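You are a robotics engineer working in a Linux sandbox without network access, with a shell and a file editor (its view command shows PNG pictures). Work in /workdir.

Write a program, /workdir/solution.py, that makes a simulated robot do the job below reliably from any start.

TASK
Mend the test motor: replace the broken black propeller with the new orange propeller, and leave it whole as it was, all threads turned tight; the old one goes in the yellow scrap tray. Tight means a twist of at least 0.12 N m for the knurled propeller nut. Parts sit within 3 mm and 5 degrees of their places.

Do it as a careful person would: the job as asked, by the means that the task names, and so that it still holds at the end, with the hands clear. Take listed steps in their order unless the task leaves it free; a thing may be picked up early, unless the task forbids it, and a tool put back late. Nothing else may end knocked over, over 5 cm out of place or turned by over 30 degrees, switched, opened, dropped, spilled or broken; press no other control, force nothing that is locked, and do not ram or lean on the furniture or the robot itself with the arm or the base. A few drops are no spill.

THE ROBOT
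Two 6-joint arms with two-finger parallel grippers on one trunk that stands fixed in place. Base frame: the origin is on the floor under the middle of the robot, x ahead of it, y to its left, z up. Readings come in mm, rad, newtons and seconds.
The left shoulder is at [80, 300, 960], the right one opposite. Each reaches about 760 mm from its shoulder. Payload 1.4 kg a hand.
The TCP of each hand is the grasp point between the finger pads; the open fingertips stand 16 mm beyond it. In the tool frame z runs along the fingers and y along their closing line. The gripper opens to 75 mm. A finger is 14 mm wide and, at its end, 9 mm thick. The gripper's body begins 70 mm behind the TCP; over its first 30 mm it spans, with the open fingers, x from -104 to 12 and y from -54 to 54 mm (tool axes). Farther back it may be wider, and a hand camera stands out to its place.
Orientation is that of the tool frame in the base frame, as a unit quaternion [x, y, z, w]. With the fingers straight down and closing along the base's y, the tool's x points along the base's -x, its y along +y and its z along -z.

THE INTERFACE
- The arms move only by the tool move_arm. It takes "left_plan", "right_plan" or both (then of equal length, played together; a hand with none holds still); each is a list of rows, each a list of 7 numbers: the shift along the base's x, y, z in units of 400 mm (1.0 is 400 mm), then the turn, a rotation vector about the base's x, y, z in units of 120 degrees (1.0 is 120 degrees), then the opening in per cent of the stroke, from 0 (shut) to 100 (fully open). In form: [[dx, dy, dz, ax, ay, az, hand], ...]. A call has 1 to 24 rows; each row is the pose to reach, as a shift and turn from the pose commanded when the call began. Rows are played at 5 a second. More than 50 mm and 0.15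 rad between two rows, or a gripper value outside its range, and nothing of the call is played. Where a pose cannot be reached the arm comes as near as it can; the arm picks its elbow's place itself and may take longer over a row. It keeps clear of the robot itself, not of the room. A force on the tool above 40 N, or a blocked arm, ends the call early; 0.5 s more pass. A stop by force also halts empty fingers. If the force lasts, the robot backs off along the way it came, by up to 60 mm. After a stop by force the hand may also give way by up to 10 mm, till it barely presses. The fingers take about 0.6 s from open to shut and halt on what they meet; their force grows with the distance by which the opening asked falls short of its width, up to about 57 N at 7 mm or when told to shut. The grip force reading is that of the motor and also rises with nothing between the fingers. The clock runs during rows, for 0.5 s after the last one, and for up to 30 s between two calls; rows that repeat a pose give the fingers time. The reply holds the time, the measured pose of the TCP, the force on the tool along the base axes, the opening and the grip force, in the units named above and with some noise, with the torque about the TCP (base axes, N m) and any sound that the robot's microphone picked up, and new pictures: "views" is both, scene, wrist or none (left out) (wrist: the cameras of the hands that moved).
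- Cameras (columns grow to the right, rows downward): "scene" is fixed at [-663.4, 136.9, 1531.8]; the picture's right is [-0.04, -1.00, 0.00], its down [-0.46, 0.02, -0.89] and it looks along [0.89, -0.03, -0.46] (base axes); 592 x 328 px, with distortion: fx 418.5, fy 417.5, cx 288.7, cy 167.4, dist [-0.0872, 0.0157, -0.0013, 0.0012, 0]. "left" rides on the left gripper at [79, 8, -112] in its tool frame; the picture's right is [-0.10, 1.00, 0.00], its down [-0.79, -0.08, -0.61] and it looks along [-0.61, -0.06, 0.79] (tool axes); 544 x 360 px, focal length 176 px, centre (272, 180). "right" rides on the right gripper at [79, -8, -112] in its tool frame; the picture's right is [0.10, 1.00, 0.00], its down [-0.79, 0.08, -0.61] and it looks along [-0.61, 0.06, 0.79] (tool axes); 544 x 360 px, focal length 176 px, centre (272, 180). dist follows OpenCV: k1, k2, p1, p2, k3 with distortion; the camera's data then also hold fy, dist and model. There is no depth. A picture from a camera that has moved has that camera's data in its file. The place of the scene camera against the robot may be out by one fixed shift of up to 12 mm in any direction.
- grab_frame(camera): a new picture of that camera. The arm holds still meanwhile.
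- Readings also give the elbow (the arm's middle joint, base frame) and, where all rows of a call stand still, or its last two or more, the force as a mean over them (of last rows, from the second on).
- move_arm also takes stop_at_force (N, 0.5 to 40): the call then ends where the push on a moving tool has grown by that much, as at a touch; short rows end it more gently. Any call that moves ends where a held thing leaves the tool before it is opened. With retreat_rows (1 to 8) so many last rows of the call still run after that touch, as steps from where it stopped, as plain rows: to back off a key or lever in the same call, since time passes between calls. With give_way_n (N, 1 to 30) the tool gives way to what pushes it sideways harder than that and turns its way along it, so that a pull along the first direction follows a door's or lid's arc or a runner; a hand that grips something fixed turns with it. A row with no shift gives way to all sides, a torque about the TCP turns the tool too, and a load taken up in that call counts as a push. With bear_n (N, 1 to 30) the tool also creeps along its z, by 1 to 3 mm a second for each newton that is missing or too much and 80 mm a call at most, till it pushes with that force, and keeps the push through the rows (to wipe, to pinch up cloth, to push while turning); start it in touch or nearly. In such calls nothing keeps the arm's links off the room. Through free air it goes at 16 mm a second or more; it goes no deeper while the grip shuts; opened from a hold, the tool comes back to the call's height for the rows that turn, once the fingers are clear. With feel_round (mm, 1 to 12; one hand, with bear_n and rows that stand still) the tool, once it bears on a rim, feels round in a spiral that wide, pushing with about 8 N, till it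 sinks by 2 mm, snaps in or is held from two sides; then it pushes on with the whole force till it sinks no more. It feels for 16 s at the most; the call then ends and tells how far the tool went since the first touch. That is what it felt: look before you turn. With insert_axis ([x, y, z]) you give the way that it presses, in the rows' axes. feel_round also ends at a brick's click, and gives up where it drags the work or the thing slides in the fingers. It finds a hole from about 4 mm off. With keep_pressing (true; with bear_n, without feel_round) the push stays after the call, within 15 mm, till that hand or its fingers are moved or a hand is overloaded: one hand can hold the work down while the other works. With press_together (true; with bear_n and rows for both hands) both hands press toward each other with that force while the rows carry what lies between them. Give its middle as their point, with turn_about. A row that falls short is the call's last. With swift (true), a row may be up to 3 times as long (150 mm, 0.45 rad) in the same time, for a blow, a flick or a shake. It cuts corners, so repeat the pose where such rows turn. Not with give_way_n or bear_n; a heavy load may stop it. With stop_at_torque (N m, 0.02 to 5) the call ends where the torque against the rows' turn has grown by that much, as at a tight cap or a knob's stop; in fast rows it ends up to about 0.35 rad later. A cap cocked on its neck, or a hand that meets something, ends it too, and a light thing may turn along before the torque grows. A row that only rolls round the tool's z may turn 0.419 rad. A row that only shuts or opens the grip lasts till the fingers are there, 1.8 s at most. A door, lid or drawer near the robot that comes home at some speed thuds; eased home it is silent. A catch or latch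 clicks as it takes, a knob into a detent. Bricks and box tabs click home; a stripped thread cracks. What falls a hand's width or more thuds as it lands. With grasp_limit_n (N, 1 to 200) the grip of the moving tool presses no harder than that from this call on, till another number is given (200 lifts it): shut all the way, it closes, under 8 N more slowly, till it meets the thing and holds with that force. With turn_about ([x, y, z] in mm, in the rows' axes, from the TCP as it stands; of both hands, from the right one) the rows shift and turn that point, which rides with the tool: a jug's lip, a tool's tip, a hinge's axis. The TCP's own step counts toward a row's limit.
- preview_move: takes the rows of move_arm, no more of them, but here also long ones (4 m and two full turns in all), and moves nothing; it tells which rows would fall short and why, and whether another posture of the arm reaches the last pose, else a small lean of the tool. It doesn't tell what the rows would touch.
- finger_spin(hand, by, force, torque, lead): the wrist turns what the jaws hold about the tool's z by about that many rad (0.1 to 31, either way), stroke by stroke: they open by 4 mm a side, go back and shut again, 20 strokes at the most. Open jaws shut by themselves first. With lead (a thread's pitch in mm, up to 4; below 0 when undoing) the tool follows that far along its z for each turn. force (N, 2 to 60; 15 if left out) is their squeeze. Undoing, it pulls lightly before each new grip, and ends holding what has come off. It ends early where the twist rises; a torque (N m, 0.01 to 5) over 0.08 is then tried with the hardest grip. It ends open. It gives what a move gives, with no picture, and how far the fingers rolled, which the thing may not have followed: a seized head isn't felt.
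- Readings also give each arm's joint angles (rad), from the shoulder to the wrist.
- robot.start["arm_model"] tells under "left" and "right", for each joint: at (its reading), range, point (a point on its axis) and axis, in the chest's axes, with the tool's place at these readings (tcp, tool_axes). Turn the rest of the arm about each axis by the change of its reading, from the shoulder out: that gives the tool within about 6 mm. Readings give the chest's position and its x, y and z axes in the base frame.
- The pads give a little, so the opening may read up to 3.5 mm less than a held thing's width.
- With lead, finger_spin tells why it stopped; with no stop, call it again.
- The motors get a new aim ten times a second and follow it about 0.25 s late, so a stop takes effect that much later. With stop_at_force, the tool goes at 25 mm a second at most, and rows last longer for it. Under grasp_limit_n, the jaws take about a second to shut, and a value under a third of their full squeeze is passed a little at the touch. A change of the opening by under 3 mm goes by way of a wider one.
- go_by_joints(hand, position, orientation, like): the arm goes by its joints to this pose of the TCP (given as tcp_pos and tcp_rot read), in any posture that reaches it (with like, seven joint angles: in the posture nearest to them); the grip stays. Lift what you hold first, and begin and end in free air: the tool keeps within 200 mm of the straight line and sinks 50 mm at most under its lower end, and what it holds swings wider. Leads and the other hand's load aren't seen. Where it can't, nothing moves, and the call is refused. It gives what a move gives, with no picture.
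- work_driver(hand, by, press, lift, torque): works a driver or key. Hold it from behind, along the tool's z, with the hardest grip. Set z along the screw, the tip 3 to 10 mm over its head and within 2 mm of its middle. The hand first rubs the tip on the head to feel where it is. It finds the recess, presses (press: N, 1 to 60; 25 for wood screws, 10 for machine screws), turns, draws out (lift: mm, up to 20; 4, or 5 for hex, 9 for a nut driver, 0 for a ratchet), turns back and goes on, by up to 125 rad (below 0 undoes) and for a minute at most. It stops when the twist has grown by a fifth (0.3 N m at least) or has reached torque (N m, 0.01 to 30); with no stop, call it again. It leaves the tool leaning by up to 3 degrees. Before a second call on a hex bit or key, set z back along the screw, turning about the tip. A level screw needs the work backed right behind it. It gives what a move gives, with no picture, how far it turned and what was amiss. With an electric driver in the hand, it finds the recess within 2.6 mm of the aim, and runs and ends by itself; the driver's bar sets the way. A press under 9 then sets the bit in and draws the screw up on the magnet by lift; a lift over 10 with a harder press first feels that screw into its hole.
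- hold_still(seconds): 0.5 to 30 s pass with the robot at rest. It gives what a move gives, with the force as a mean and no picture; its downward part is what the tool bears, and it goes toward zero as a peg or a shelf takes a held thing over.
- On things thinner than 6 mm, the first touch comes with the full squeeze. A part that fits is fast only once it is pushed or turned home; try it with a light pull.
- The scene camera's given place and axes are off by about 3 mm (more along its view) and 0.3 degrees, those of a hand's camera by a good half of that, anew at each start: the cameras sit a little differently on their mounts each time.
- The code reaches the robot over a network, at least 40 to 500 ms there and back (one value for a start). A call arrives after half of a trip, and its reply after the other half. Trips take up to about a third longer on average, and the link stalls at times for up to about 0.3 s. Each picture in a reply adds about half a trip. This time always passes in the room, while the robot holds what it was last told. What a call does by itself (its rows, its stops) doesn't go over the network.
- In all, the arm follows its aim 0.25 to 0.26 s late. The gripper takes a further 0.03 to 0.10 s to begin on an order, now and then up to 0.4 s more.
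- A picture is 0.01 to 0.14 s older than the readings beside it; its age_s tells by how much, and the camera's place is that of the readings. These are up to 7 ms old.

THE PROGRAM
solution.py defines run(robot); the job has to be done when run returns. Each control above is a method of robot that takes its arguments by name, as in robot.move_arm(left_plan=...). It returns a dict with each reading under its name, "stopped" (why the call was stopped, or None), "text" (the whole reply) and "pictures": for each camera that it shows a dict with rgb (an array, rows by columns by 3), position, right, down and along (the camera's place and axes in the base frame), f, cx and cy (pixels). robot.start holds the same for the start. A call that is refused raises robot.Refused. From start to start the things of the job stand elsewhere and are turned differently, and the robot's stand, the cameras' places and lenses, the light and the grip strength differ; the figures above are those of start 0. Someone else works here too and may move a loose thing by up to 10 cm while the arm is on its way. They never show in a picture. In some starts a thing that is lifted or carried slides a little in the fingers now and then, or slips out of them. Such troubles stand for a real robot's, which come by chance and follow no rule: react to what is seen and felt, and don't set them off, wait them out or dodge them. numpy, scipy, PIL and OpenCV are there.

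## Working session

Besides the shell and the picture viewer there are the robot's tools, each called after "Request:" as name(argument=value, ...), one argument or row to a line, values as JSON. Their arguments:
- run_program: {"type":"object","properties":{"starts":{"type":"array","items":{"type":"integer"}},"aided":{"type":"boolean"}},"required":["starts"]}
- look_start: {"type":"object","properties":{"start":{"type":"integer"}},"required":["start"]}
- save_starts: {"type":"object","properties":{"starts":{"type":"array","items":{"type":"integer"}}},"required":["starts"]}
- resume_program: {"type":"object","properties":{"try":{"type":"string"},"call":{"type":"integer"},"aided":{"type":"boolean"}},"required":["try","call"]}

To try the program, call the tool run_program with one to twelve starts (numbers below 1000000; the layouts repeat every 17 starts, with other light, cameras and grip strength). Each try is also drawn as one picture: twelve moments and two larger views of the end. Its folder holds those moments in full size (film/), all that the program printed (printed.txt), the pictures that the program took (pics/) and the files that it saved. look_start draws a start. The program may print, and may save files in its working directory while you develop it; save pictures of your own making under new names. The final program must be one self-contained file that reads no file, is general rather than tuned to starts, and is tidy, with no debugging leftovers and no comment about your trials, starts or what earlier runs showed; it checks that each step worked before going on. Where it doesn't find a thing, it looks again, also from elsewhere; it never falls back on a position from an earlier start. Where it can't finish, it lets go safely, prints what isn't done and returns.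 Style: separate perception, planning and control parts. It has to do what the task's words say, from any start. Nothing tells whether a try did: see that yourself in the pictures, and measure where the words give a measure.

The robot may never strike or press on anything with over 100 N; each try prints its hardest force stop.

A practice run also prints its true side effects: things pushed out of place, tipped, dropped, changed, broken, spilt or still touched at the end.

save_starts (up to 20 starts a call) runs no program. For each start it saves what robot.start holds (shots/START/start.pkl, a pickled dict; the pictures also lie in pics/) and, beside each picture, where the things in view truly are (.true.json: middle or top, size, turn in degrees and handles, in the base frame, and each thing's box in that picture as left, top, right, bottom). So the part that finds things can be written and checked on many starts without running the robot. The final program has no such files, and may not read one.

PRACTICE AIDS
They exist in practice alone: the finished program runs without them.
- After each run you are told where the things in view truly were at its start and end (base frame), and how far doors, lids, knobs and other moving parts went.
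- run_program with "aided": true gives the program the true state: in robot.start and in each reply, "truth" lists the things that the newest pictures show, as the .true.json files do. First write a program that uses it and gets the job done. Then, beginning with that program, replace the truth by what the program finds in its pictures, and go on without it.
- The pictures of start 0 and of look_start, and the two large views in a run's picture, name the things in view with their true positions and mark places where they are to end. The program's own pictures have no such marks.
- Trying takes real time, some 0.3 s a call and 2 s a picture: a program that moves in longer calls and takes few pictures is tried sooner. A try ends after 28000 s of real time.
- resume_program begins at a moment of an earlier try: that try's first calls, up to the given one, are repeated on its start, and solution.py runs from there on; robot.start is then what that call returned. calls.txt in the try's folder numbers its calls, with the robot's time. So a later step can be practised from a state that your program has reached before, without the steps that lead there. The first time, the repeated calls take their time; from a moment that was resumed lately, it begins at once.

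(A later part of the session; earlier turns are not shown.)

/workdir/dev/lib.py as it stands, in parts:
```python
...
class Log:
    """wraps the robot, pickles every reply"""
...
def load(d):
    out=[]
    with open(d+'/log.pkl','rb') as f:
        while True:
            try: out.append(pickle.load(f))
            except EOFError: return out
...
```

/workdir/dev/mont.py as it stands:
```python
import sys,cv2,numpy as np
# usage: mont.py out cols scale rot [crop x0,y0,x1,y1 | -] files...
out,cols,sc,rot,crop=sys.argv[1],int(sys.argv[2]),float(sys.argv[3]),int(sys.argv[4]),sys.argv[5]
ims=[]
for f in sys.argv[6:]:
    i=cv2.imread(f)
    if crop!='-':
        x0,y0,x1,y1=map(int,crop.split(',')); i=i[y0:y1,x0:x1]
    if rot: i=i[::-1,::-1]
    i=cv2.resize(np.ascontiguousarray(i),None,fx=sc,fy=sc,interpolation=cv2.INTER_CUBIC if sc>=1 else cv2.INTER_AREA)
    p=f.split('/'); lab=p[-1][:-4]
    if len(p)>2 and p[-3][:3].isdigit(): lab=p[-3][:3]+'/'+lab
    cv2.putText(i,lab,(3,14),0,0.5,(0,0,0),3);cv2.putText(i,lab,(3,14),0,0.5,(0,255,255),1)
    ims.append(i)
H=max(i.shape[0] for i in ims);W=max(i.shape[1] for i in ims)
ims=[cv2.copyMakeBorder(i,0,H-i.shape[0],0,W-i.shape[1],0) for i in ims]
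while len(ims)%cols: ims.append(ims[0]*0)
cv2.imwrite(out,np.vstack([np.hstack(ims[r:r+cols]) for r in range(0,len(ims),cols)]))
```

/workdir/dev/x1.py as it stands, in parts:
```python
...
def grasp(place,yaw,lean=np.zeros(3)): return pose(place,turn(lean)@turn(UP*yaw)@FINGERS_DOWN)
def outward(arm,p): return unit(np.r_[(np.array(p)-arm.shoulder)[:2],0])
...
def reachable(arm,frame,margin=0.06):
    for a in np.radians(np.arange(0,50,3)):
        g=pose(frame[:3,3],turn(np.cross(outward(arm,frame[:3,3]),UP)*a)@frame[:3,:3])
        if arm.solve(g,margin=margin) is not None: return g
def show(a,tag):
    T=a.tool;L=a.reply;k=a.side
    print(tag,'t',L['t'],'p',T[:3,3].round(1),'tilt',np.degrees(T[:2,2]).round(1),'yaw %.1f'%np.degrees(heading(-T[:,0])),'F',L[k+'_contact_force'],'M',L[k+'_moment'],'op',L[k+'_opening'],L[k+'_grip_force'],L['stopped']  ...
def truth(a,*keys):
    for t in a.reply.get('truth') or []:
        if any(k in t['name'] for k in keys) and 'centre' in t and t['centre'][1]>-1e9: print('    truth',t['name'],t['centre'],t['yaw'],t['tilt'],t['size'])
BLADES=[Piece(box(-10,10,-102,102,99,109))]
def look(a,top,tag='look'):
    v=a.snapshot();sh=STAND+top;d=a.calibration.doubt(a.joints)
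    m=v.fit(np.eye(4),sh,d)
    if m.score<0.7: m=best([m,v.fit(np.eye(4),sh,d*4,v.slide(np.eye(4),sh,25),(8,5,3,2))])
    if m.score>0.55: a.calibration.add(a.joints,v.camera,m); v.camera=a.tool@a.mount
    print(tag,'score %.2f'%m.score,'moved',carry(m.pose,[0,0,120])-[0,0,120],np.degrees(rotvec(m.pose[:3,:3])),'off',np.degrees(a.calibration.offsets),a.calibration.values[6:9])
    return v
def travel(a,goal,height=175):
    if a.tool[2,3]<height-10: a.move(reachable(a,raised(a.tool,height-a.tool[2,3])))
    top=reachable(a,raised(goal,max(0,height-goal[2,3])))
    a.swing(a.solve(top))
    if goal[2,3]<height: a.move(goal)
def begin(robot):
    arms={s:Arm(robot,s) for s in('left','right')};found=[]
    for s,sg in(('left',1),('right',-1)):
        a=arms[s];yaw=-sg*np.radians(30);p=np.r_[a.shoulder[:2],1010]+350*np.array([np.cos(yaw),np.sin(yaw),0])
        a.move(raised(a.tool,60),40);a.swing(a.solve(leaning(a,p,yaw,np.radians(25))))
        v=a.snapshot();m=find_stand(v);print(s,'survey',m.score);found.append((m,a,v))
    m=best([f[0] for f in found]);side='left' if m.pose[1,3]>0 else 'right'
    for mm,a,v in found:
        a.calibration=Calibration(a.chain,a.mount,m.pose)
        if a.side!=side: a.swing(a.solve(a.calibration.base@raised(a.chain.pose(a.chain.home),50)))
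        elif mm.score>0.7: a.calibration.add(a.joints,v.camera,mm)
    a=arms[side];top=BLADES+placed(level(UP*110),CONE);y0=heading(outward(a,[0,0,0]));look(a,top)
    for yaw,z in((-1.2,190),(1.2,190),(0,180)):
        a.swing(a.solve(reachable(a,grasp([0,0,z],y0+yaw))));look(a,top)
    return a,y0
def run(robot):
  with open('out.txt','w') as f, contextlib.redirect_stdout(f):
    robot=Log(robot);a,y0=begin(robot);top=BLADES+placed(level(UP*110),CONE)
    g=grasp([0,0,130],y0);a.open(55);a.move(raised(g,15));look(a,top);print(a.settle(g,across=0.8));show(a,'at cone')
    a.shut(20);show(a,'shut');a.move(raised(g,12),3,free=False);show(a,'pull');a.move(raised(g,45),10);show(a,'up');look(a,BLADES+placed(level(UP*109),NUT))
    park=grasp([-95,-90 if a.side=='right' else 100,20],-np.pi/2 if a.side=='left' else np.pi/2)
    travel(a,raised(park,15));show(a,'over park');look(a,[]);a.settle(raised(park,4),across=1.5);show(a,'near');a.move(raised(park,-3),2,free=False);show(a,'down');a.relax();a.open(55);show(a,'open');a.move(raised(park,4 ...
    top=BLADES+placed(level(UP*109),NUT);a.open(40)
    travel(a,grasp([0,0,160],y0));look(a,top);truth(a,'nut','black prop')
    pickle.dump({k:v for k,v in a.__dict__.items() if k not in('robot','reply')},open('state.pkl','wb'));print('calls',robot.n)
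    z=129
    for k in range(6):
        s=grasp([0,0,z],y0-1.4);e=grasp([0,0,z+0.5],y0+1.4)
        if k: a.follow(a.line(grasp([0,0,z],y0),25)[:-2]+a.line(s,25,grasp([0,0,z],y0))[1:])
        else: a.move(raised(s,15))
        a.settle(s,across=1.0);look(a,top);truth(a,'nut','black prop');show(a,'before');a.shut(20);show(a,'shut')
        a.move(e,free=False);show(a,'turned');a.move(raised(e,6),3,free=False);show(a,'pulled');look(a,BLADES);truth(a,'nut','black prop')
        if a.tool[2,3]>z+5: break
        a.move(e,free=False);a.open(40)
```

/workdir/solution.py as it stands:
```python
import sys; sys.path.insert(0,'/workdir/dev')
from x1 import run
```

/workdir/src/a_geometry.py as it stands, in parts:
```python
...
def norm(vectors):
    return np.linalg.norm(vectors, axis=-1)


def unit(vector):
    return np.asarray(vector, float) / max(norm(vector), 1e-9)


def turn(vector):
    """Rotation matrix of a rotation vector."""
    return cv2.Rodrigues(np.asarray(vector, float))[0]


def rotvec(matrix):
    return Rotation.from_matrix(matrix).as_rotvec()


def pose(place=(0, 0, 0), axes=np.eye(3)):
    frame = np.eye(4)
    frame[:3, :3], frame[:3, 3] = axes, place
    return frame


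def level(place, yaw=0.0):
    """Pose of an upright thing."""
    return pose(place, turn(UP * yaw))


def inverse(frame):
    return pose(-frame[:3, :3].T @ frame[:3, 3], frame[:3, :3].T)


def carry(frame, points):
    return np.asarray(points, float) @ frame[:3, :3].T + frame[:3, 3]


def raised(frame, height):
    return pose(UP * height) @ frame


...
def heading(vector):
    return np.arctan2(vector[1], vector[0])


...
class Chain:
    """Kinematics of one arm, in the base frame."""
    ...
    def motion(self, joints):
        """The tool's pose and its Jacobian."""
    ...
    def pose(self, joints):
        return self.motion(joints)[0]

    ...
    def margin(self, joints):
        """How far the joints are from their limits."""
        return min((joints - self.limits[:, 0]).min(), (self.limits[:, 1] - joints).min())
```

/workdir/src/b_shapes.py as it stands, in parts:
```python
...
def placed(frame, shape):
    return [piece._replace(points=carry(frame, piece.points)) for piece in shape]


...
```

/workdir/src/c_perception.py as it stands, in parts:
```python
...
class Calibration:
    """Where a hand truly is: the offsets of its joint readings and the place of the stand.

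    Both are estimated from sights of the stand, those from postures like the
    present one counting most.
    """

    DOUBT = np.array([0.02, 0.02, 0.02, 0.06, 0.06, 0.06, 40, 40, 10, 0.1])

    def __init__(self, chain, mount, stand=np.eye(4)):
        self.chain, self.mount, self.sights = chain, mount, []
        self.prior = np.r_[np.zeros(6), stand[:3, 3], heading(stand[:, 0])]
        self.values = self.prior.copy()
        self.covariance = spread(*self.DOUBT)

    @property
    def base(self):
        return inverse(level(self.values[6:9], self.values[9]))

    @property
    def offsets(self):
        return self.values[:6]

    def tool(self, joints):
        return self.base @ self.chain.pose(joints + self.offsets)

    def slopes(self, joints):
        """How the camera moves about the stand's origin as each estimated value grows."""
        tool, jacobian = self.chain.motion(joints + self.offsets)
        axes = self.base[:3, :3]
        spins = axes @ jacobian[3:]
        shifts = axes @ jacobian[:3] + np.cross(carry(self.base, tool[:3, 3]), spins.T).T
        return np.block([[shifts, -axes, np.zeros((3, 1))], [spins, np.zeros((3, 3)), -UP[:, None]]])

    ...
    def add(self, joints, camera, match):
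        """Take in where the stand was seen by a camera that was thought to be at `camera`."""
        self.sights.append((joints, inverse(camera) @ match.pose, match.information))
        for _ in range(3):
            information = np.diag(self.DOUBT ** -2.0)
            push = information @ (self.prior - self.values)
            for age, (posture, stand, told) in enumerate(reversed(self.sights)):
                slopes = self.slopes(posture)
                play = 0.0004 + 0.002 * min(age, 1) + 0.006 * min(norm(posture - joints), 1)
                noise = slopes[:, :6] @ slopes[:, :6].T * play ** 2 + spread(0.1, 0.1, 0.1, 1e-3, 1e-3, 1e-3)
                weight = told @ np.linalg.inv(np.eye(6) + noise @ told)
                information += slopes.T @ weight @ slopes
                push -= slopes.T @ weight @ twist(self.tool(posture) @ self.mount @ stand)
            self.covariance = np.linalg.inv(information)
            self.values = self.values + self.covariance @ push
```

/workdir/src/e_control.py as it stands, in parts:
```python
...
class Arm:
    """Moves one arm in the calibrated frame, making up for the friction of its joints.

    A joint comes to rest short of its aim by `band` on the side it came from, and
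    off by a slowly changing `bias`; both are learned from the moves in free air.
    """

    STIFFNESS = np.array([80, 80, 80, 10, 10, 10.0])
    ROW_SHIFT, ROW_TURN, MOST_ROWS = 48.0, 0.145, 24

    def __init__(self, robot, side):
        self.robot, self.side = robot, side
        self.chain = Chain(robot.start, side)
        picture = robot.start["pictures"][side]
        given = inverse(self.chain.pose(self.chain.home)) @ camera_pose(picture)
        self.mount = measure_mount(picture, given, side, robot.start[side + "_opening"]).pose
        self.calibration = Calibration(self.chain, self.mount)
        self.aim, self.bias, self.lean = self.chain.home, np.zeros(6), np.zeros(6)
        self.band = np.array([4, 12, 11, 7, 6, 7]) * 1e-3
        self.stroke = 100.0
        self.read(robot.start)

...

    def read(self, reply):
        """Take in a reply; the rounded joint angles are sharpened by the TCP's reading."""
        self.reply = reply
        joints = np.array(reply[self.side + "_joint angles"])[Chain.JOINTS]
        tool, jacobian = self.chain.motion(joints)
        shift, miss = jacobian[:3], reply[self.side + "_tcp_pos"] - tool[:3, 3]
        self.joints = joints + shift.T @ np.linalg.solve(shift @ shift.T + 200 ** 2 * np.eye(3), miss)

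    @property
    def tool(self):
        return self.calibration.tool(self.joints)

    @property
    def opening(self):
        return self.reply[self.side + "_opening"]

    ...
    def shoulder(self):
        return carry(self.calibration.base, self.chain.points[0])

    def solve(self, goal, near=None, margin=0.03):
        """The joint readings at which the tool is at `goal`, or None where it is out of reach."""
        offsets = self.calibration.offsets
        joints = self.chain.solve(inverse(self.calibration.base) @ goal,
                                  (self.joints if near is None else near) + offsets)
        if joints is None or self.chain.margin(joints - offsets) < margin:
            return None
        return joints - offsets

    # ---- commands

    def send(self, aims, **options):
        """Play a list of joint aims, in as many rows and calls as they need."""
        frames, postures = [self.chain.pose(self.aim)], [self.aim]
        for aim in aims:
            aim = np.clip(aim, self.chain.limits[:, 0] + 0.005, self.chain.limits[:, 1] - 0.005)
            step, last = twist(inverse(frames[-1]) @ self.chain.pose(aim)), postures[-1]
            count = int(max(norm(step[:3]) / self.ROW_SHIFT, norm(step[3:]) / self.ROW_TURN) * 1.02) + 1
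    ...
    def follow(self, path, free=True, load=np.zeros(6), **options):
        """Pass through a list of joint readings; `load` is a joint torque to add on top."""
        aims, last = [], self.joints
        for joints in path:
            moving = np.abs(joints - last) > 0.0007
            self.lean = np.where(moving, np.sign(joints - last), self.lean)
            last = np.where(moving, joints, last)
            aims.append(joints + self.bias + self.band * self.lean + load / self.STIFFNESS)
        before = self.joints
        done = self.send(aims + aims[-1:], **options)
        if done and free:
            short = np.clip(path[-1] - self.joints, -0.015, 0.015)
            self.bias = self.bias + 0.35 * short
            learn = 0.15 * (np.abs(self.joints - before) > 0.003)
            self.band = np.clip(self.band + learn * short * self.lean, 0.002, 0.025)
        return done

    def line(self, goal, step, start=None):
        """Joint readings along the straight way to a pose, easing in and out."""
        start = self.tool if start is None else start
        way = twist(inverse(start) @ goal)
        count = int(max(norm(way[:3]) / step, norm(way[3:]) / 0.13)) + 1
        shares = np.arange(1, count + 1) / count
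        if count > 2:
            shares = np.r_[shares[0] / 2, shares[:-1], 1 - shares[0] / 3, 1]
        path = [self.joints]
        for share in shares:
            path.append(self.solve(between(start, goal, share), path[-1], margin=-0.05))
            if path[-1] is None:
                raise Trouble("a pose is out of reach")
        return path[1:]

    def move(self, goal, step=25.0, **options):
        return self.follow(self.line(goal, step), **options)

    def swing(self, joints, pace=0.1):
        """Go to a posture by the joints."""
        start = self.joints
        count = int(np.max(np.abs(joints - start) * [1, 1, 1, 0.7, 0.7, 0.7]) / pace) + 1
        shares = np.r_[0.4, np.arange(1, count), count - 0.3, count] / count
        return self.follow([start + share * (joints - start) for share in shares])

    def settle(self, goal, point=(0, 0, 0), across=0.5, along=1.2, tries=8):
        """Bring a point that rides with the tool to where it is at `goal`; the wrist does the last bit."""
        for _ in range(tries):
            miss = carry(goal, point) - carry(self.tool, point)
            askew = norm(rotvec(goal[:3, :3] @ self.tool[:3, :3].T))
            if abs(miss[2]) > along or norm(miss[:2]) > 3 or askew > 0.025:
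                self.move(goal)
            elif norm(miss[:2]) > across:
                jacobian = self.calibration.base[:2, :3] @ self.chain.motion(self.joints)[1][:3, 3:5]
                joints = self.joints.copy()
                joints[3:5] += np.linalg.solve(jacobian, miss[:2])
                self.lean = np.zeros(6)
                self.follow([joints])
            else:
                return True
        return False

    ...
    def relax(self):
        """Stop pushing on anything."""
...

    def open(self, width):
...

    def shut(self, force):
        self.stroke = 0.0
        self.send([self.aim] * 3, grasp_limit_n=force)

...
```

```bash
cd /workdir/src; python3 - <<'E'
s=open('c_perception.py').read()
s=s.replace('''    """Where a hand truly is: the offsets of its joint readings and the place of the stand.

    Both are estimated from sights of the stand, those from postures like the
    present one counting most.
    """

    DOUBT = np.array([0.02, 0.02, 0.02, 0.06, 0.06, 0.06, 40, 40, 10, 0.1])
''','''    """Where a hand truly is, in the frame of the stand.

    The offsets of the six joint readings, the stand's place and yaw and a shift of
    the hand on its wrist are estimated from sights of the stand, those from
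    postures like the present one counting most.
    """

    DOUBT = np.array([0.02, 0.02, 0.02, 0.06, 0.06, 0.06, 40, 40, 10, 0.1, 1.5, 1.5, 2.5])
''')
s=s.replace("heading(stand[:, 0])]","heading(stand[:, 0]), np.zeros(3)]")
s=s.replace('''    def tool(self, joints):
        return self.base @ self.chain.pose(joints + self.offsets)
''','''    def tool(self, joints):
        return self.base @ self.chain.pose(joints + self.offsets) @ pose(self.values[10:])

    def joints(self, tool, near):
        """The readings at which the tool has a pose, or None."""
        joints = self.chain.solve(inverse(self.base) @ tool @ pose(-self.values[10:]), near + self.offsets)
        return None if joints is None else joints - self.offsets
''')
s=s.replace('''        return np.block([[shifts, -axes, np.zeros((3, 1))], [spins, np.zeros((3, 3)), -UP[:, None]]])''','''        return np.block([[shifts, -axes, np.zeros((3, 1)), axes @ tool[:3, :3]],
                         [spins, np.zeros((3, 3)), -UP[:, None], np.zeros((3, 3))]])''')
s=s.replace("play = 0.0004 + 0.002 * min(age, 1) + 0.006 * min(norm(posture - joints), 1)","play = 0.0003 + 0.0025 * np.sqrt(age) + 0.004 * min(norm(posture - joints), 1)")
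open('c_perception.py','w').write(s)
s=open('e_control.py').read()
a=s.index("    def read(self");b=s.index("    @property\n    def tool")
s=s[:a]+'''    def read(self, reply):
        """Take in a reply; the rounded joint angles are sharpened by the TCP's reading."""
        self.reply = reply
        motors = np.array(reply[self.side + "_joint angles"])[Chain.JOINTS]
        tool, jacobian = self.chain.motion(motors)
        shift, miss = jacobian[:3], reply[self.side + "_tcp_pos"] - tool[:3, 3]
        motors += shift.T @ np.linalg.solve(shift @ shift.T + 200 ** 2 * np.eye(3), miss)
        self.slack = np.clip(self.slack + motors - self.motors, -self.BACKLASH, self.BACKLASH)
        self.motors = motors

    @property
    def joints(self):
        return self.motors - self.slack

'''+s[b:]
s=s.replace("    ROW_SHIFT,","    BACKLASH = np.array([0.002, 0, 0, 0, 0, 0])\n    ROW_SHIFT,")
s=s.replace("        self.band = np.array([4,","        self.motors, self.slack = self.chain.home, np.zeros(6)\n        self.band = np.array([6,")
a=s.index("    def solve(self");b=s.index("    # ---- commands")
s=s[:a]+'''    def outward(self, place):
        """The level direction from the shoulder to a place."""
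        return unit((np.asarray(place) - self.shoulder) * [1, 1, 0])

    def leaned(self, tool, angle):
        """A tool pose with the fingers swung away from the shoulder."""
        return pose(tool[:3, 3], turn(np.cross(self.outward(tool[:3, 3]), UP) * angle) @ tool[:3, :3])

    def solve(self, goal, near=None, lean=0.9, margin=0.025):
        """The joint readings for a pose, leaned by as little as it takes and `lean` at most, or None."""
        near, angle = self.chain.home if near is None else near, 0.0
        while angle <= lean:
            joints = self.calibration.joints(self.leaned(goal, angle), near)
            lack = 0.2 if joints is None else margin - self.chain.margin(joints)
            if lack <= 0:
                return joints
            angle += np.clip(0.4 * lack, 0.003, 0.08)
        return None

'''+s[b:]
s=s.replace("path[-1], margin=-0.05))","path[-1]))")
s=s.replace('''        if done and free:
''','''        if done:
            swept = np.ptp([before, *path], axis=0) > 0.01
            self.slack = np.where(swept, self.BACKLASH * self.lean, self.slack)
        if done and free:
''')
s=s.replace('''        for _ in range(tries):
            miss = carry(goal, point) - carry(self.tool, point)
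            askew = norm(rotvec(goal[:3, :3] @ self.tool[:3, :3].T))
''','''        axes = self.calibration.tool(self.line(goal, np.inf)[-1])[:3, :3]
        goal = pose(carry(goal, point) - axes @ point, axes)
        for _ in range(tries):
            miss = carry(goal, point) - carry(self.tool, point)
            askew = norm(rotvec(axes @ self.tool[:3, :3].T))
''')
s=s.replace("self.send([self.aim] * 3, grasp_limit_n=force)","self.send([self.aim] * 2, grasp_limit_n=force)")
open('e_control.py','w').write(s)

s=open('../dev/x1.py').read()
s=s[:s.index("def run(robot)")]
a=s.index("def travel");b=s.index("def begin")
s=s[:a]+'''def travel(a,goal,height=175):
    if a.tool[2,3]<height-10: a.move(raised(a.tool,height-a.tool[2,3]))
    a.swing(a.solve(raised(goal,max(0,height-goal[2,3]))))
    if goal[2,3]<height: a.move(goal)
def save(a,name):
    pickle.dump({k:v for k,v in a.__dict__.items() if k not in('robot','reply')},open(name+'.pkl','wb'));print('SAVED',name,'calls',a.robot.n,flush=True)
def restore(robot,path):
    a=Arm.__new__(Arm);a.__dict__.update(pickle.load(open(path,'rb')));a.robot=robot;a.reply=robot.start;return a
'''+s[b:]
s=s.replace("a.solve(reachable(a,grasp([0,0,z],y0+yaw)))","a.solve(grasp([0,0,z],y0+yaw))")
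open('../dev/x1.py','w').write(s)
E
cat > /workdir/dev/x2.py <<'E'
from x1 import *
def run(robot):
  with open('out.txt','w') as f, contextlib.redirect_stdout(f):
    robot=Log(robot);a,y0=begin(robot);top=BLADES+placed(level(UP*110),CONE);sg=1 if a.side=='left' else -1
    g=grasp([0,0,130],y0-sg*0.6);a.open(55);a.move(raised(g,15));look(a,top);a.settle(g,across=0.8);show(a,'at cone')
    a.shut(20);show(a,'shut')
    for h in(8,14,20,26):
        a.move(raised(g,h),4,free=False);show(a,'pull')
        if a.tool[2,3]>135: break
    a.move(raised(g,45),10);look(a,BLADES+placed(level(UP*109),NUT))
    park=grasp([-95,100*sg,20],-sg*np.pi/2)
    travel(a,raised(park,15));look(a,[]);a.settle(raised(park,4),across=1.5);a.move(raised(park,-2),2,free=False);show(a,'down');a.relax();a.open(55);a.move(raised(park,45));look(a,[]);truth(a,'cone')
    top=BLADES+placed(level(UP*109),NUT);a.open(40)
    travel(a,grasp([0,0,150],y0));look(a,top);save(a,'s1')
    z=127.5;S=1.6
    for k in range(40):
        s=grasp([0,0,z],y0-S);e=grasp([0,0,z+0.5],y0+S)
        if k: a.follow(a.line(grasp([0,0,z],y0),25)[:-2]+a.line(s,25,grasp([0,0,z],y0))[1:])
        else: a.move(raised(s,15))
        if k%4==0: look(a,placed(level(UP*(z-127.5)),top));truth(a,'nut','black prop')
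        a.settle(s,across=1.2);a.shut(60 if k==0 else 25)
        if k==0:
            show(a,'shut')
            for d in(.03,.06,.09,.12,.2,.3): a.move(grasp([0,0,z],y0-S+d),free=False);show(a,'  break %.2f'%d)
        m=grasp([0,0,z+.25],y0);a.follow(a.line(m,25)[:-2]+a.line(e,25,m)[1:],free=False);z0=a.tool[2,3];a.move(raised(e,6),3,free=False);show(a,'pulled %d rise %.1f'%(k,a.tool[2,3]-z0))
        if a.tool[2,3]>z0+3: break
        a.relax();a.open(40);z+=0.5
    look(a,BLADES);truth(a,'nut','black prop');save(a,'s2')
    for h in(12,18,25,40): a.move(raised(e,h),4);show(a,'lift');look(a,BLADES);truth(a,'nut')
    park=grasp([-95,30*sg,18.5],-sg*np.pi/2)
    travel(a,raised(park,15));look(a,[]);a.settle(raised(park,4),across=1.5);a.move(raised(park,-2),2,free=False);show(a,'down');a.relax();a.open(45);a.move(raised(park,45));look(a,[]);truth(a,'nut')
    travel(a,grasp([0,0,150],y0));look(a,BLADES);a.move(grasp([0,0,145],-sg*np.pi/2));look(a,BLADES);save(a,'s3')
    g=grasp([0,0,116.5],-sg*np.pi/2);a.open(36);a.move(raised(g,14));look(a,BLADES);a.settle(g);show(a,'at hub');a.shut(20);show(a,'shut');look(a,BLADES);truth(a,'black prop')
    for h in(5,10,16,22,30,45): a.move(raised(g,h),3);show(a,'lift')
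    look(a,[]);truth(a,'black prop');save(a,'s4')
E
cd /workdir; sed -i 's/x1/x2/' solution.py; python3 -c "import solution"
```

```text
(no output)
```

Request:
run_program(
  starts=[4,14],
  aided=true,
)

```text
start 4: the program ran to its end; ended at 393 s after 181 calls; force stops 0; side effects: prop broken is still touched; picture: runs/012_start4/film.png
truly, at the start (base frame, mm): orange propeller middle [536.0, -23.0, 771.0], turned -103.0 degrees; red nose cone middle [400.0, 40.0, 871.0], turned -90.0 degrees; broken black propeller middle [400.0, 50.0, 843.0], turned -90.0 degrees; scrap tray top [450.0, 250.0, 744.0], turned -90.0 degrees; plywood deck middle [375.0, -370.0, 781.0], turned -90.0 degrees; yellow scrap tray middle [450.0, 250.0, 755.0], turned -90.0 degrees; green servo middle [505.0, -300.0, 763.0], turned -88.0 degrees; yellow servo middle [505.0, -240.0, 763.0], turned -93.0 degrees; red servo middle [505.0, -360.0, 763.0], turned -86.0 degrees; white servo horn middle [590.0, -300.0, 757.0], turned -90.0 degrees; white servo horn middle [590.0, -245.0, 757.0], turned -90.0 degrees; white servo horn middle [590.0, -355.0, 757.0], turned -90.0 degrees; horn holder middle [590.0, -300.0, 748.0], turned -90.0 degrees; black clamp strap middle [545.0, -460.0, 747.0], turned -87.0 degrees; grey receiver middle [410.0, -545.0, 752.0], turned -94.0 degrees; blue radio battery middle [340.0, -545.0, 752.0], turned -85.0 degrees
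truly, at the end (base frame, mm): orange propeller middle [536.0, -23.0, 771.0], turned -103.0 degrees; knurled propeller nut middle [305.0, 71.0, 746.0], turned 128.0 degrees; red nose cone middle [304.0, 140.0, 761.0], turned -108.0 degrees; broken black propeller middle [399.0, 49.0, 889.0], turned -90.0 degrees; plywood deck middle [375.0, -370.0, 781.0], turned -90.0 degrees; green servo middle [505.0, -300.0, 763.0], turned -88.0 degrees; red servo middle [505.0, -360.0, 763.0], turned -86.0 degrees; propeller holder middle [536.0, -23.0, 759.0], turned -103.0 degrees; yellow servo middle [505.0, -240.0, 763.0], turned -93.0 degrees; white servo horn middle [590.0, -300.0, 757.0], turned -90.0 degrees; white servo horn middle [590.0, -355.0, 757.0], turned -90.0 degrees; yellow scrap tray middle [450.0, 250.0, 755.0], turned -90.0 degrees; white servo horn middle [590.0, -245.0, 757.0], turned -90.0 degrees; horn holder middle [590.0, -300.0, 748.0], turned -90.0 degrees; black clamp strap middle [545.0, -460.0, 747.0], turned -87.0 degrees; grey receiver middle [410.0, -545.0, 752.0], turned -94.0 degrees

start 14: the program ran to its end; ended at 372 s after 183 calls; force stops 0; side effects: prop broken is still touched; picture: runs/012_start14/film.png
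truly, at the start (base frame, mm): orange propeller middle [634.0, -79.0, 771.0], turned -85.0 degrees; red nose cone middle [450.0, -60.0, 871.0], turned -90.0 degrees; broken black propeller middle [450.0, -50.0, 843.0], turned -90.0 degrees; scrap tray top [500.0, 150.0, 744.0], turned -90.0 degrees; yellow servo middle [555.0, -340.0, 763.0], turned -93.0 degrees; plywood deck middle [425.0, -470.0, 781.0], turned -90.0 degrees; green servo middle [555.0, -400.0, 763.0], turned -88.0 degrees; yellow scrap tray middle [500.0, 150.0, 755.0], turned -90.0 degrees; red servo middle [555.0, -460.0, 763.0], turned -86.0 degrees; white servo horn middle [640.0, -345.0, 757.0], turned -90.0 degrees; horn holder middle [640.0, -400.0, 748.0], turned -90.0 degrees; black clamp strap middle [595.0, -560.0, 747.0], turned -87.0 degrees; propeller holder middle [634.0, -79.0, 759.0], turned -85.0 degrees; blue radio battery middle [390.0, -645.0, 752.0], turned -85.0 degrees; grey receiver middle [460.0, -645.0, 752.0], turned -94.0 degrees; radio deck leaflet middle [784.0, -470.0, 873.0], turned -90.0 degrees
truly, at the end (base frame, mm): orange propeller middle [634.0, -79.0, 771.0], turned -85.0 degrees; knurled propeller nut middle [355.0, -92.0, 746.0], turned -124.0 degrees; red nose cone middle [354.0, -161.0, 761.0], turned -67.0 degrees; broken black propeller middle [448.0, -50.0, 889.0], turned -95.0 degrees; scrap tray top [500.0, 150.0, 744.0], turned -90.0 degrees; propeller holder middle [634.0, -79.0, 759.0], turned -85.0 degrees; yellow scrap tray middle [500.0, 150.0, 755.0], turned -90.0 degrees; yellow servo middle [555.0, -340.0, 763.0], turned -93.0 degrees; propeller leaflet middle [783.0, 22.0, 873.0], turned -89.0 degrees; green servo middle [555.0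, -400.0, 763.0], turned -88.0 degrees; horn holder middle [640.0, -400.0, 748.0], turned -90.0 degrees; plywood deck middle [425.0, -470.0, 781.0], turned -90.0 degrees; red servo middle [555.0, -460.0, 763.0], turned -86.0 degrees
```

```bash
cd /workdir; cut -c1-150 runs/012_start4/out.txt | grep -v "^look"; cut -c1-150 runs/012_start14/out.txt | grep -v "^look"
```

```text
left survey 0.9644670050761421
right survey 0.8979591836734694
at cone t 42.0 p [ -0.4  -0.3 129.8] tilt [ 0.  -0.1] yaw -72.2 F [3.6, -1.5, 0.6] M [0.02, 0.02, 0.02] op 54.8 0.2  
shut t 44.5 p [  0.1   0.1 129.7] tilt [0.2 0.1] yaw -72.3 F [3.1, -0.5, -0.3] M [0.0, 0.03, 0.0] op 34.2 16.3  
pull t 46.4 p [  1.6  -0.2 137.4] tilt [0.1 0.2] yaw -72.3 F [0.1, 0.5, -1.6] M [-0.03, -0.02, 0.01] op 34.2 16.7  heard: pop
down t 59.2 p [-95.2  99.9  17.6] tilt [-0.2  0.2] yaw -90.1 F [0.4, 0.7, 2.4] M [0.02, 0.01, -0.01] op 34.2 17.1  
    truth red nose cone [304.0, 140.0, 761.0] -108.0 0 [35.0, 33.0, 42.0]
SAVED s1 calls 37
    truth knurled propeller nut [400.0, 40.0, 855.0] -90.0 0 [24.0, 23.0, 12.0]
    truth broken black propeller [400.0, 50.0, 843.0] -90.0 0 [184.0, 19.0, 11.0]
shut t 80.7 p [ -0.3   0.2 126.5] tilt [ 0.2 -0. ] yaw -129.3 F [-2.5, 0.1, 0.8] M [-0.01, -0.01, 0.04] op 21.8 60.4  
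  break 0.03 t 81.8 p [ -0.5  -0.1 126.8] tilt [-0.   0.1] yaw -128.3 F [-2.3, 2.0, -2.4] M [-0.04, -0.02, -0.1] op 21.8 60.6  
  break 0.06 t 82.9 p [ -0.4  -0.1 126.6] tilt [0. 0.] yaw -127.5 F [-1.7, 1.0, -0.1] M [0.03, -0.03, -0.15] op 21.9 60.1  
  break 0.09 t 83.9 p [ -0.2  -0.5 126.7] tilt [-0.2  0.2] yaw -125.7 F [-1.3, 0.4, -0.5] M [0.04, 0.07, -0.23] op 21.9 60.5  
  break 0.12 t 85.0 p [ -0.5  -0.3 126.6] tilt [-0.2  0.3] yaw -124.1 F [-2.4, 2.4, -1.0] M [-0.03, 0.01, -0.22] op 21.9 60.1  
  break 0.20 t 86.0 p [ -0.3  -0.4 126.7] tilt [-0.1  0.1] yaw -119.9 F [-1.6, 1.1, -1.2] M [0.1, 0.13, -0.2] op 21.9 60.4  
  break 0.30 t 87.3 p [ -0.4  -0.4 126.7] tilt [-0.3  0.3] yaw -113.7 F [-3.5, 3.8, -0.5] M [-0.1, -0.07, -0.2] op 21.9 59.7  
pulled 0 rise 0.3 t 96.1 p [ -0.1   1.7 127.1] tilt [-0.3  0.3] yaw 53.8 F [-1.8, 1.0, -7.7] M [-0.14, -0.02, -0.04] op 21.9 60.1  
pulled 1 rise 0.5 t 116.8 p [ -0.3   1.8 127.7] tilt [-0.1  0.4] yaw 53.8 F [-3.5, 1.2, -6.1] M [-0.09, -0.1, 0.03] op 22.2 22.2  
pulled 2 rise 0.5 t 138.7 p [ -0.6   0.9 128. ] tilt [-0.2  0.3] yaw 53.8 F [-0.7, -0.2, -4.3] M [-0.05, 0.06, -0.01] op 22.2 21.3  
pulled 3 rise 0.4 t 159.3 p [ -0.4   1.5 128.9] tilt [-0.   0.4] yaw 53.7 F [-2.9, -1.0, -7.2] M [0.06, 0.04, -0.01] op 22.2 21.2  
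    truth knurled propeller nut [400.0, 40.0, 857.0] -88.0 0 [24.0, 23.0, 12.0]
    truth broken black propeller [400.0, 50.0, 843.0] -90.0 0 [184.0, 19.0, 11.0]
pulled 4 rise 0.4 t 181.1 p [ -0.3   1.9 129.7] tilt [0.2 0.6] yaw 53.7 F [-2.2, -0.9, -7.4] M [-0.02, -0.01, -0.02] op 22.6 22.0  
pulled 5 rise 0.5 t 202.0 p [ -0.4   1.5 129. ] tilt [0.  0.4] yaw 53.6 F [-1.3, -0.5, -7.1] M [-0.05, -0.01, 0.02] op 22.0 21.0  
pulled 6 rise 0.8 t 222.9 p [ -0.3   1.5 130.1] tilt [0.  0.5] yaw 53.5 F [-0.9, 0.3, -3.6] M [-0.16, -0.04, -0.02] op 22.4 20.6  
pulled 7 rise 0.4 t 243.6 p [ -0.2   2.  131.3] tilt [0.1 0.6] yaw 53.6 F [-2.5, 1.5, -4.2] M [-0.1, -0.08, 0.01] op 22.1 21.4  
    truth knurled propeller nut [400.0, 40.0, 859.0] -89.0 0 [24.0, 23.0, 12.0]
    truth broken black propeller [400.0, 50.0, 843.0] -90.0 0 [184.0, 19.0, 11.0]
pulled 8 rise 0.6 t 265.5 p [  0.1   1.8 131.1] tilt [-0.   0.7] yaw 53.5 F [-1.0, 0.3, -5.3] M [-0.14, -0.08, -0.06] op 22.2 21.4  
pulled 9 rise 0.7 t 286.2 p [ -0.3   1.2 131.6] tilt [-0.1  0.4] yaw 53.9 F [-0.6, 0.3, -4.8] M [-0.09, -0.02, -0.04] op 22.3 21.8  
pulled 10 rise 0.5 t 307.2 p [  0.1   1.7 132.9] tilt [0.1 0.4] yaw 53.5 F [-2.6, 0.0, -6.4] M [-0.11, -0.07, -0.01] op 22.0 21.3  
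pulled 11 rise 6.2 t 328.2 p [  0.    1.1 138.5] tilt [0.1 0.3] yaw 53.8 F [0.6, 0.4, -1.8] M [-0.02, -0.06, -0.01] op 22.4 21.2  
    truth knurled propeller nut [400.0, 40.0, 868.0] -88.0 0 [24.0, 23.0, 12.0]
    truth broken black propeller [400.0, 50.0, 843.0] -90.0 0 [184.0, 19.0, 11.0]
SAVED s2 calls 142
lift t 330.5 p [  0.2   0.7 144. ] tilt [0.3 0.2] yaw 53.7 F [-0.6, 0.2, -1.0] M [-0.01, -0.03, -0.03] op 22.4 21.4  
    truth knurled propeller nut [400.0, 40.0, 872.0] -88.0 0 [24.0, 23.0, 12.0]
lift t 332.9 p [  0.4   0.8 151.4] tilt [-0.   0.2] yaw 53.9 F [-0.8, -0.8, -1.5] M [-0.04, -0.01, -0.01] op 22.4 21.9  
    truth knurled propeller nut [399.0, 39.0, 879.0] -88.0 0 [24.0, 23.0, 12.0]
lift t 335.2 p [  0.7   0.6 157.4] tilt [-0.1  0.2] yaw 53.9 F [-0.4, 0.2, -1.3] M [0.05, -0.04, -0.03] op 22.4 21.3  
    truth knurled propeller nut [400.0, 40.0, 885.0] -88.0 0 [24.0, 23.0, 12.0]
lift t 338.5 p [ -1.1   1.1 172.5] tilt [-0.2  0.2] yaw 54.0 F [-0.6, 0.3, -1.7] M [0.04, -0.04, -0.01] op 22.4 21.6  
    truth knurled propeller nut [399.0, 41.0, 899.0] -88.0 1 [24.0, 23.0, 12.0]
down t 355.1 p [-95.8  29.5  17.2] tilt [ 0.2 -0.1] yaw -90.0 F [0.1, 1.0, 1.7] M [-0.04, 0.02, -0.05] op 22.4 21.3  
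    truth knurled propeller nut [305.0, 71.0, 746.0] 128.0 0 [24.0, 23.0, 12.0]
SAVED s3 calls 167
at hub t 377.4 p [ -0.1  -0.  117. ] tilt [0. 0.] yaw -90.1 F [-0.2, 1.2, -0.1] M [0.02, -0.01, 0.02] op 36.4 0.1  
shut t 379.7 p [ -0.2  -0.5 115. ] tilt [ 0.1 -0.1] yaw -90.3 F [-1.1, 1.0, 0.4] M [-0.03, 0.02, -0.01] op 16.9 17.9  
    truth broken black propeller [400.0, 50.0, 844.0] -90.0 0 [184.0, 19.0, 11.0]
lift t 382.6 p [  0.1   0.3 120.7] tilt [-0.1  0. ] yaw -90.2 F [-0.2, -0.6, -1.5] M [0.0, -0.02, -0.02] op 16.9 16.5  
lift t 383.9 p [  0.2   0.3 124.9] tilt [ 0.1 -0. ] yaw -90.0 F [0.2, 0.0, -1.1] M [-0.05, -0.02, -0.02] op 16.9 17.9  
lift t 385.8 p [ -0.1   0.2 129.5] tilt [-0.   0.1] yaw -90.0 F [1.6, -0.2, -0.7] M [-0.02, 0.01, 0.0] op 16.9 17.6  
lift t 387.9 p [ -0.2   0.3 137.4] tilt [0.  0.2] yaw -90.1 F [0.6, -0.4, -0.7] M [-0.02, 0.01, -0.03] op 16.9 17.7  
lift t 390.0 p [  0.8  -0.3 147.9] tilt [ 0.1 -0.2] yaw -89.9 F [0.8, -1.8, -1.1] M [-0.02, -0.01, -0.01] op 16.9 17.5  
lift t 392.2 p [ -0.5   0.8 161.4] tilt [-0.   0.1] yaw -89.9 F [-0.5, 0.5, -1.4] M [-0.03, 0.0, 0.0] op 16.9 17.9  
    truth broken black propeller [399.0, 49.0, 889.0] -90.0 0 [184.0, 19.0, 11.0]
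SAVED s4 calls 181
left survey 0.9099099099099099
right survey 0.9764705882352941
at cone t 42.7 p [ -0.7   0.  129.3] tilt [-0.1 -0. ] yaw 67.1 F [-4.2, -2.2, -0.6] M [0.02, -0.04, 0.01] op 55.3 0.0  
shut t 45.2 p [  0.3   0.1 129.6] tilt [ 0.1 -0. ] yaw 67.0 F [3.7, 2.8, -0.2] M [-0.02, -0.07, 0.06] op 33.9 16.3  
pull t 47.5 p [  0.5  -0.8 130.3] tilt [-0.3 -0.3] yaw 67.0 F [0.0, 0.4, -2.4] M [0.0, -0.12, 0.01] op 33.9 16.3  
pull t 50.2 p [ -0.1  -0.5 147.9] tilt [0.3 0.1] yaw 66.9 F [1.2, 0.7, -0.6] M [-0.01, -0.02, 0.0] op 33.9 16.8  heard: pop
down t 63.2 p [ -95.4 -100.5   18.3] tilt [-0.1 -0.2] yaw 90.0 F [0.2, 0.7, 0.7] M [-0.03, 0.02, 0.0] op 33.9 16.3  
    truth red nose cone [354.0, -161.0, 761.0] -67.0 0 [35.0, 33.0, 42.0]
SAVED s1 calls 42
    truth knurled propeller nut [450.0, -60.0, 855.0] -90.0 0 [24.0, 23.0, 12.0]
    truth broken black propeller [450.0, -50.0, 843.0] -90.0 0 [184.0, 19.0, 11.0]
shut t 86.1 p [  0.   -0.5 127.9] tilt [0.  0.1] yaw -59.0 F [-2.7, -0.8, -0.2] M [-0.06, -0.1, 0.04] op 22.0 54.2  
  break 0.03 t 87.1 p [ -0.1  -0.3 128.2] tilt [-0.2 -0.1] yaw -57.9 F [-3.2, -2.4, 0.7] M [0.1, -0.16, -0.15] op 21.9 54.2  
  break 0.06 t 88.1 p [  0.1  -0.2 128.2] tilt [-0.  -0.1] yaw -56.8 F [-0.6, 0.0, 0.6] M [-0.03, 0.09, -0.11] op 21.8 53.7  
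  break 0.09 t 89.2 p [ -0.2  -0.1 128.2] tilt [-0.2 -0. ] yaw -55.4 F [-3.1, -0.9, 0.2] M [-0.01, -0.03, -0.21] op 21.8 53.5  
  break 0.12 t 90.2 p [ -0.1  -0.3 128.2] tilt [-0.1  0.1] yaw -53.6 F [-2.6, 0.2, -0.7] M [-0.04, 0.11, -0.23] op 21.8 53.5  
  break 0.20 t 91.2 p [ -0.   -0.  128.3] tilt [-0.1  0.1] yaw -49.6 F [-0.7, 0.1, 0.6] M [-0.12, 0.23, -0.23] op 21.8 53.5  
  break 0.30 t 92.3 p [ -0.2  -0.2 128.2] tilt [-0.4 -0. ] yaw -43.3 F [-4.4, -1.5, 0.5] M [0.11, -0.14, -0.18] op 21.7 53.7  
pulled 0 rise -0.4 t 100.2 p [ -1.7   0.9 129.7] tilt [-0.4  0.4] yaw 124.2 F [-2.8, -1.6, -0.9] M [0.11, -0.17, 0.05] op 21.7 53.9  
pulled 1 rise -0.6 t 119.6 p [ -2.1   1.  128.7] tilt [-0.5  0.4] yaw 124.1 F [-4.0, -4.5, -0.4] M [0.17, -0.13, -0.05] op 22.3 20.6  
pulled 2 rise -0.2 t 139.2 p [ -1.9   0.8 129.9] tilt [-0.5  0.3] yaw 124.1 F [-1.7, -1.5, -0.6] M [0.13, -0.16, 0.0] op 22.2 25.9  
pulled 3 rise 0.3 t 158.5 p [ -1.4   0.7 130.3] tilt [-0.5  0.3] yaw 124.0 F [-1.5, 0.2, -3.5] M [-0.01, -0.17, -0.01] op 22.3 25.6  
    truth knurled propeller nut [450.0, -60.0, 857.0] -90.0 0 [24.0, 23.0, 12.0]
    truth broken black propeller [450.0, -51.0, 843.0] -95.0 0 [184.0, 19.0, 11.0]
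pulled 4 rise -0.6 t 178.8 p [ -2.    0.9 130.7] tilt [-0.5  0.5] yaw 124.0 F [-3.3, -3.2, -0.7] M [0.16, -0.2, -0.01] op 22.3 25.3  
pulled 5 rise -0.3 t 198.8 p [ -1.7   0.6 130.4] tilt [-0.6  0.1] yaw 124.0 F [-5.2, -1.7, 0.0] M [0.06, -0.22, 0.01] op 22.1 26.0  
pulled 6 rise -0.5 t 218.1 p [ -2.2   1.  131.8] tilt [-0.6  0.4] yaw 124.2 F [-2.8, -1.4, 0.7] M [0.05, -0.18, -0.01] op 22.1 25.9  
pulled 7 rise -0.8 t 237.4 p [ -2.3   1.2 132. ] tilt [-0.5  0.6] yaw 123.9 F [-2.7, -2.1, 0.3] M [0.11, -0.2, -0.01] op 22.2 25.4  
    truth knurled propeller nut [450.0, -60.0, 859.0] -90.0 0 [24.0, 23.0, 12.0]
    truth broken black propeller [450.0, -51.0, 843.0] -95.0 0 [184.0, 19.0, 11.0]
pulled 8 rise 0.5 t 257.9 p [ -1.2   0.9 133.3] tilt [-0.2  0.5] yaw 124.1 F [0.7, 0.3, -4.4] M [0.08, -0.16, -0.02] op 22.1 25.9  
pulled 9 rise 0.4 t 277.6 p [ -1.5   0.4 134. ] tilt [-0.5  0.1] yaw 124.1 F [-1.2, -0.4, -5.2] M [0.07, -0.11, -0.04] op 22.2 26.4  
pulled 10 rise 0.1 t 297.4 p [ -1.5   1.5 134.7] tilt [-0.5  0.5] yaw 124.1 F [-0.9, 1.6, 0.6] M [0.12, -0.22, -0.05] op 22.0 25.0  
pulled 11 rise 3.0 t 316.9 p [ -0.7   1.3 137.9] tilt [-0.2  0.5] yaw 124.4 F [1.1, 1.2, -0.6] M [0.02, -0.01, -0.03] op 22.2 25.9  
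    truth knurled propeller nut [450.0, -60.0, 864.0] -89.0 0 [24.0, 23.0, 12.0]
    truth broken black propeller [450.0, -51.0, 843.0] -95.0 0 [184.0, 19.0, 11.0]
SAVED s2 calls 147
lift t 319.6 p [ -0.8   0.5 141.5] tilt [-0.3  0.4] yaw 124.2 F [0.5, -1.4, -0.8] M [0.04, -0.04, 0.02] op 22.2 25.6  
    truth knurled propeller nut [450.0, -60.0, 869.0] -89.0 0 [24.0, 23.0, 12.0]
lift t 322.3 p [ -1.8  -0.3 148.6] tilt [-0.6  0.1] yaw 124.2 F [0.2, -0.3, -0.8] M [0.02, -0.01, -0.01] op 22.2 25.9  
    truth knurled propeller nut [448.0, -61.0, 875.0] -89.0 0 [24.0, 23.0, 12.0]
lift t 325.0 p [  0.2   0.7 159.8] tilt [0.  0.2] yaw 124.3 F [-0.1, -0.6, -2.3] M [0.03, 0.0, 0.01] op 22.2 25.8  
    truth knurled propeller nut [451.0, -60.0, 887.0] -89.0 0 [24.0, 23.0, 12.0]
lift t 327.9 p [ -1.6  -0.5 172.6] tilt [-0.2  0.1] yaw 124.3 F [-2.6, -1.4, -2.9] M [0.03, 0.02, 0.05] op 22.2 25.6  
    truth knurled propeller nut [449.0, -62.0, 900.0] -89.0 0 [24.0, 23.0, 12.0]
down t 337.3 p [-95.6 -30.5  17.4] tilt [-0. -0.] yaw 90.1 F [-1.4, 0.6, 3.2] M [0.01, 0.03, -0.04] op 22.2 25.8  
    truth knurled propeller nut [355.0, -92.0, 746.0] -124.0 0 [24.0, 23.0, 12.0]
SAVED s3 calls 170
at hub t 356.6 p [ -0.    0.4 117.6] tilt [0.3 0. ] yaw 90.0 F [2.5, 2.0, 1.2] M [0.01, 0.02, 0.0] op 36.0 0.0  
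shut t 359.1 p [ -0.2   1.2 116.2] tilt [0.5 0.2] yaw 90.2 F [-0.1, 0.0, -1.2] M [0.04, 0.0, -0.01] op 16.9 15.9  
    truth broken black propeller [450.0, -50.0, 844.0] -94.0 0 [184.0, 19.0, 11.0]
lift t 361.8 p [  0.2   0.3 122.7] tilt [0.1 0.1] yaw 90.0 F [-1.8, -1.1, -0.1] M [-0.05, 0.0, 0.03] op 16.9 16.3  
lift t 363.0 p [ -0.2   0.  126.4] tilt [0. 0.] yaw 90.0 F [-0.5, 0.1, -1.2] M [0.01, -0.01, 0.01] op 16.9 16.3  
lift t 364.9 p [  0.1  -0.1 132.5] tilt [0. 0.] yaw 90.0 F [0.3, 1.6, -1.4] M [-0.02, -0.02, 0.0] op 16.9 16.2  
lift t 366.0 p [  0.2  -0.5 139. ] tilt [-0. -0.] yaw 90.0 F [-0.1, -0.1, -1.0] M [0.01, -0.01, -0.03] op 16.9 16.7  
lift t 368.1 p [  0.1  -0.3 145.8] tilt [-0. -0.] yaw 90.2 F [-1.9, -2.0, -0.6] M [-0.02, 0.01, 0.01] op 16.9 16.0  
lift t 370.8 p [ -2.2   0.2 161.8] tilt [-0.4 -0.3] yaw 90.2 F [0.5, 0.1, 0.1] M [-0.01, -0.03, 0.02] op 16.9 16.0  
    truth broken black propeller [448.0, -51.0, 889.0] -95.0 1 [184.0, 19.0, 11.0]
SAVED s4 calls 183
```

```bash
cd /workdir; ls runs/012_start4/pics/*_left.png | tail -14 | tr '\n' ' '; python3 dev/mont.py dev/m.png 4 4.5 1 215,105,315,215 $(ls runs/012_start4/pics/*_left.png | tail -12)
```

```text
runs/012_start4/pics/102_left.png runs/012_start4/pics/142_left.png runs/012_start4/pics/175_left.png runs/012_start4/pics/177_left.png runs/012_start4/pics/180_left.png runs/012_start4/pics/182_left.png runs/012_start4/pics/184_left.png runs/012_start4/pics/188_left.png runs/012_start4/pics/196_left.png runs/012_start4/pics/200_left.png runs/012_start4/pics/203_left.png runs/012_start4/pics/206_left.png runs/012_start4/pics/210_left.png runs/012_start4/pics/218_left.png 
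```

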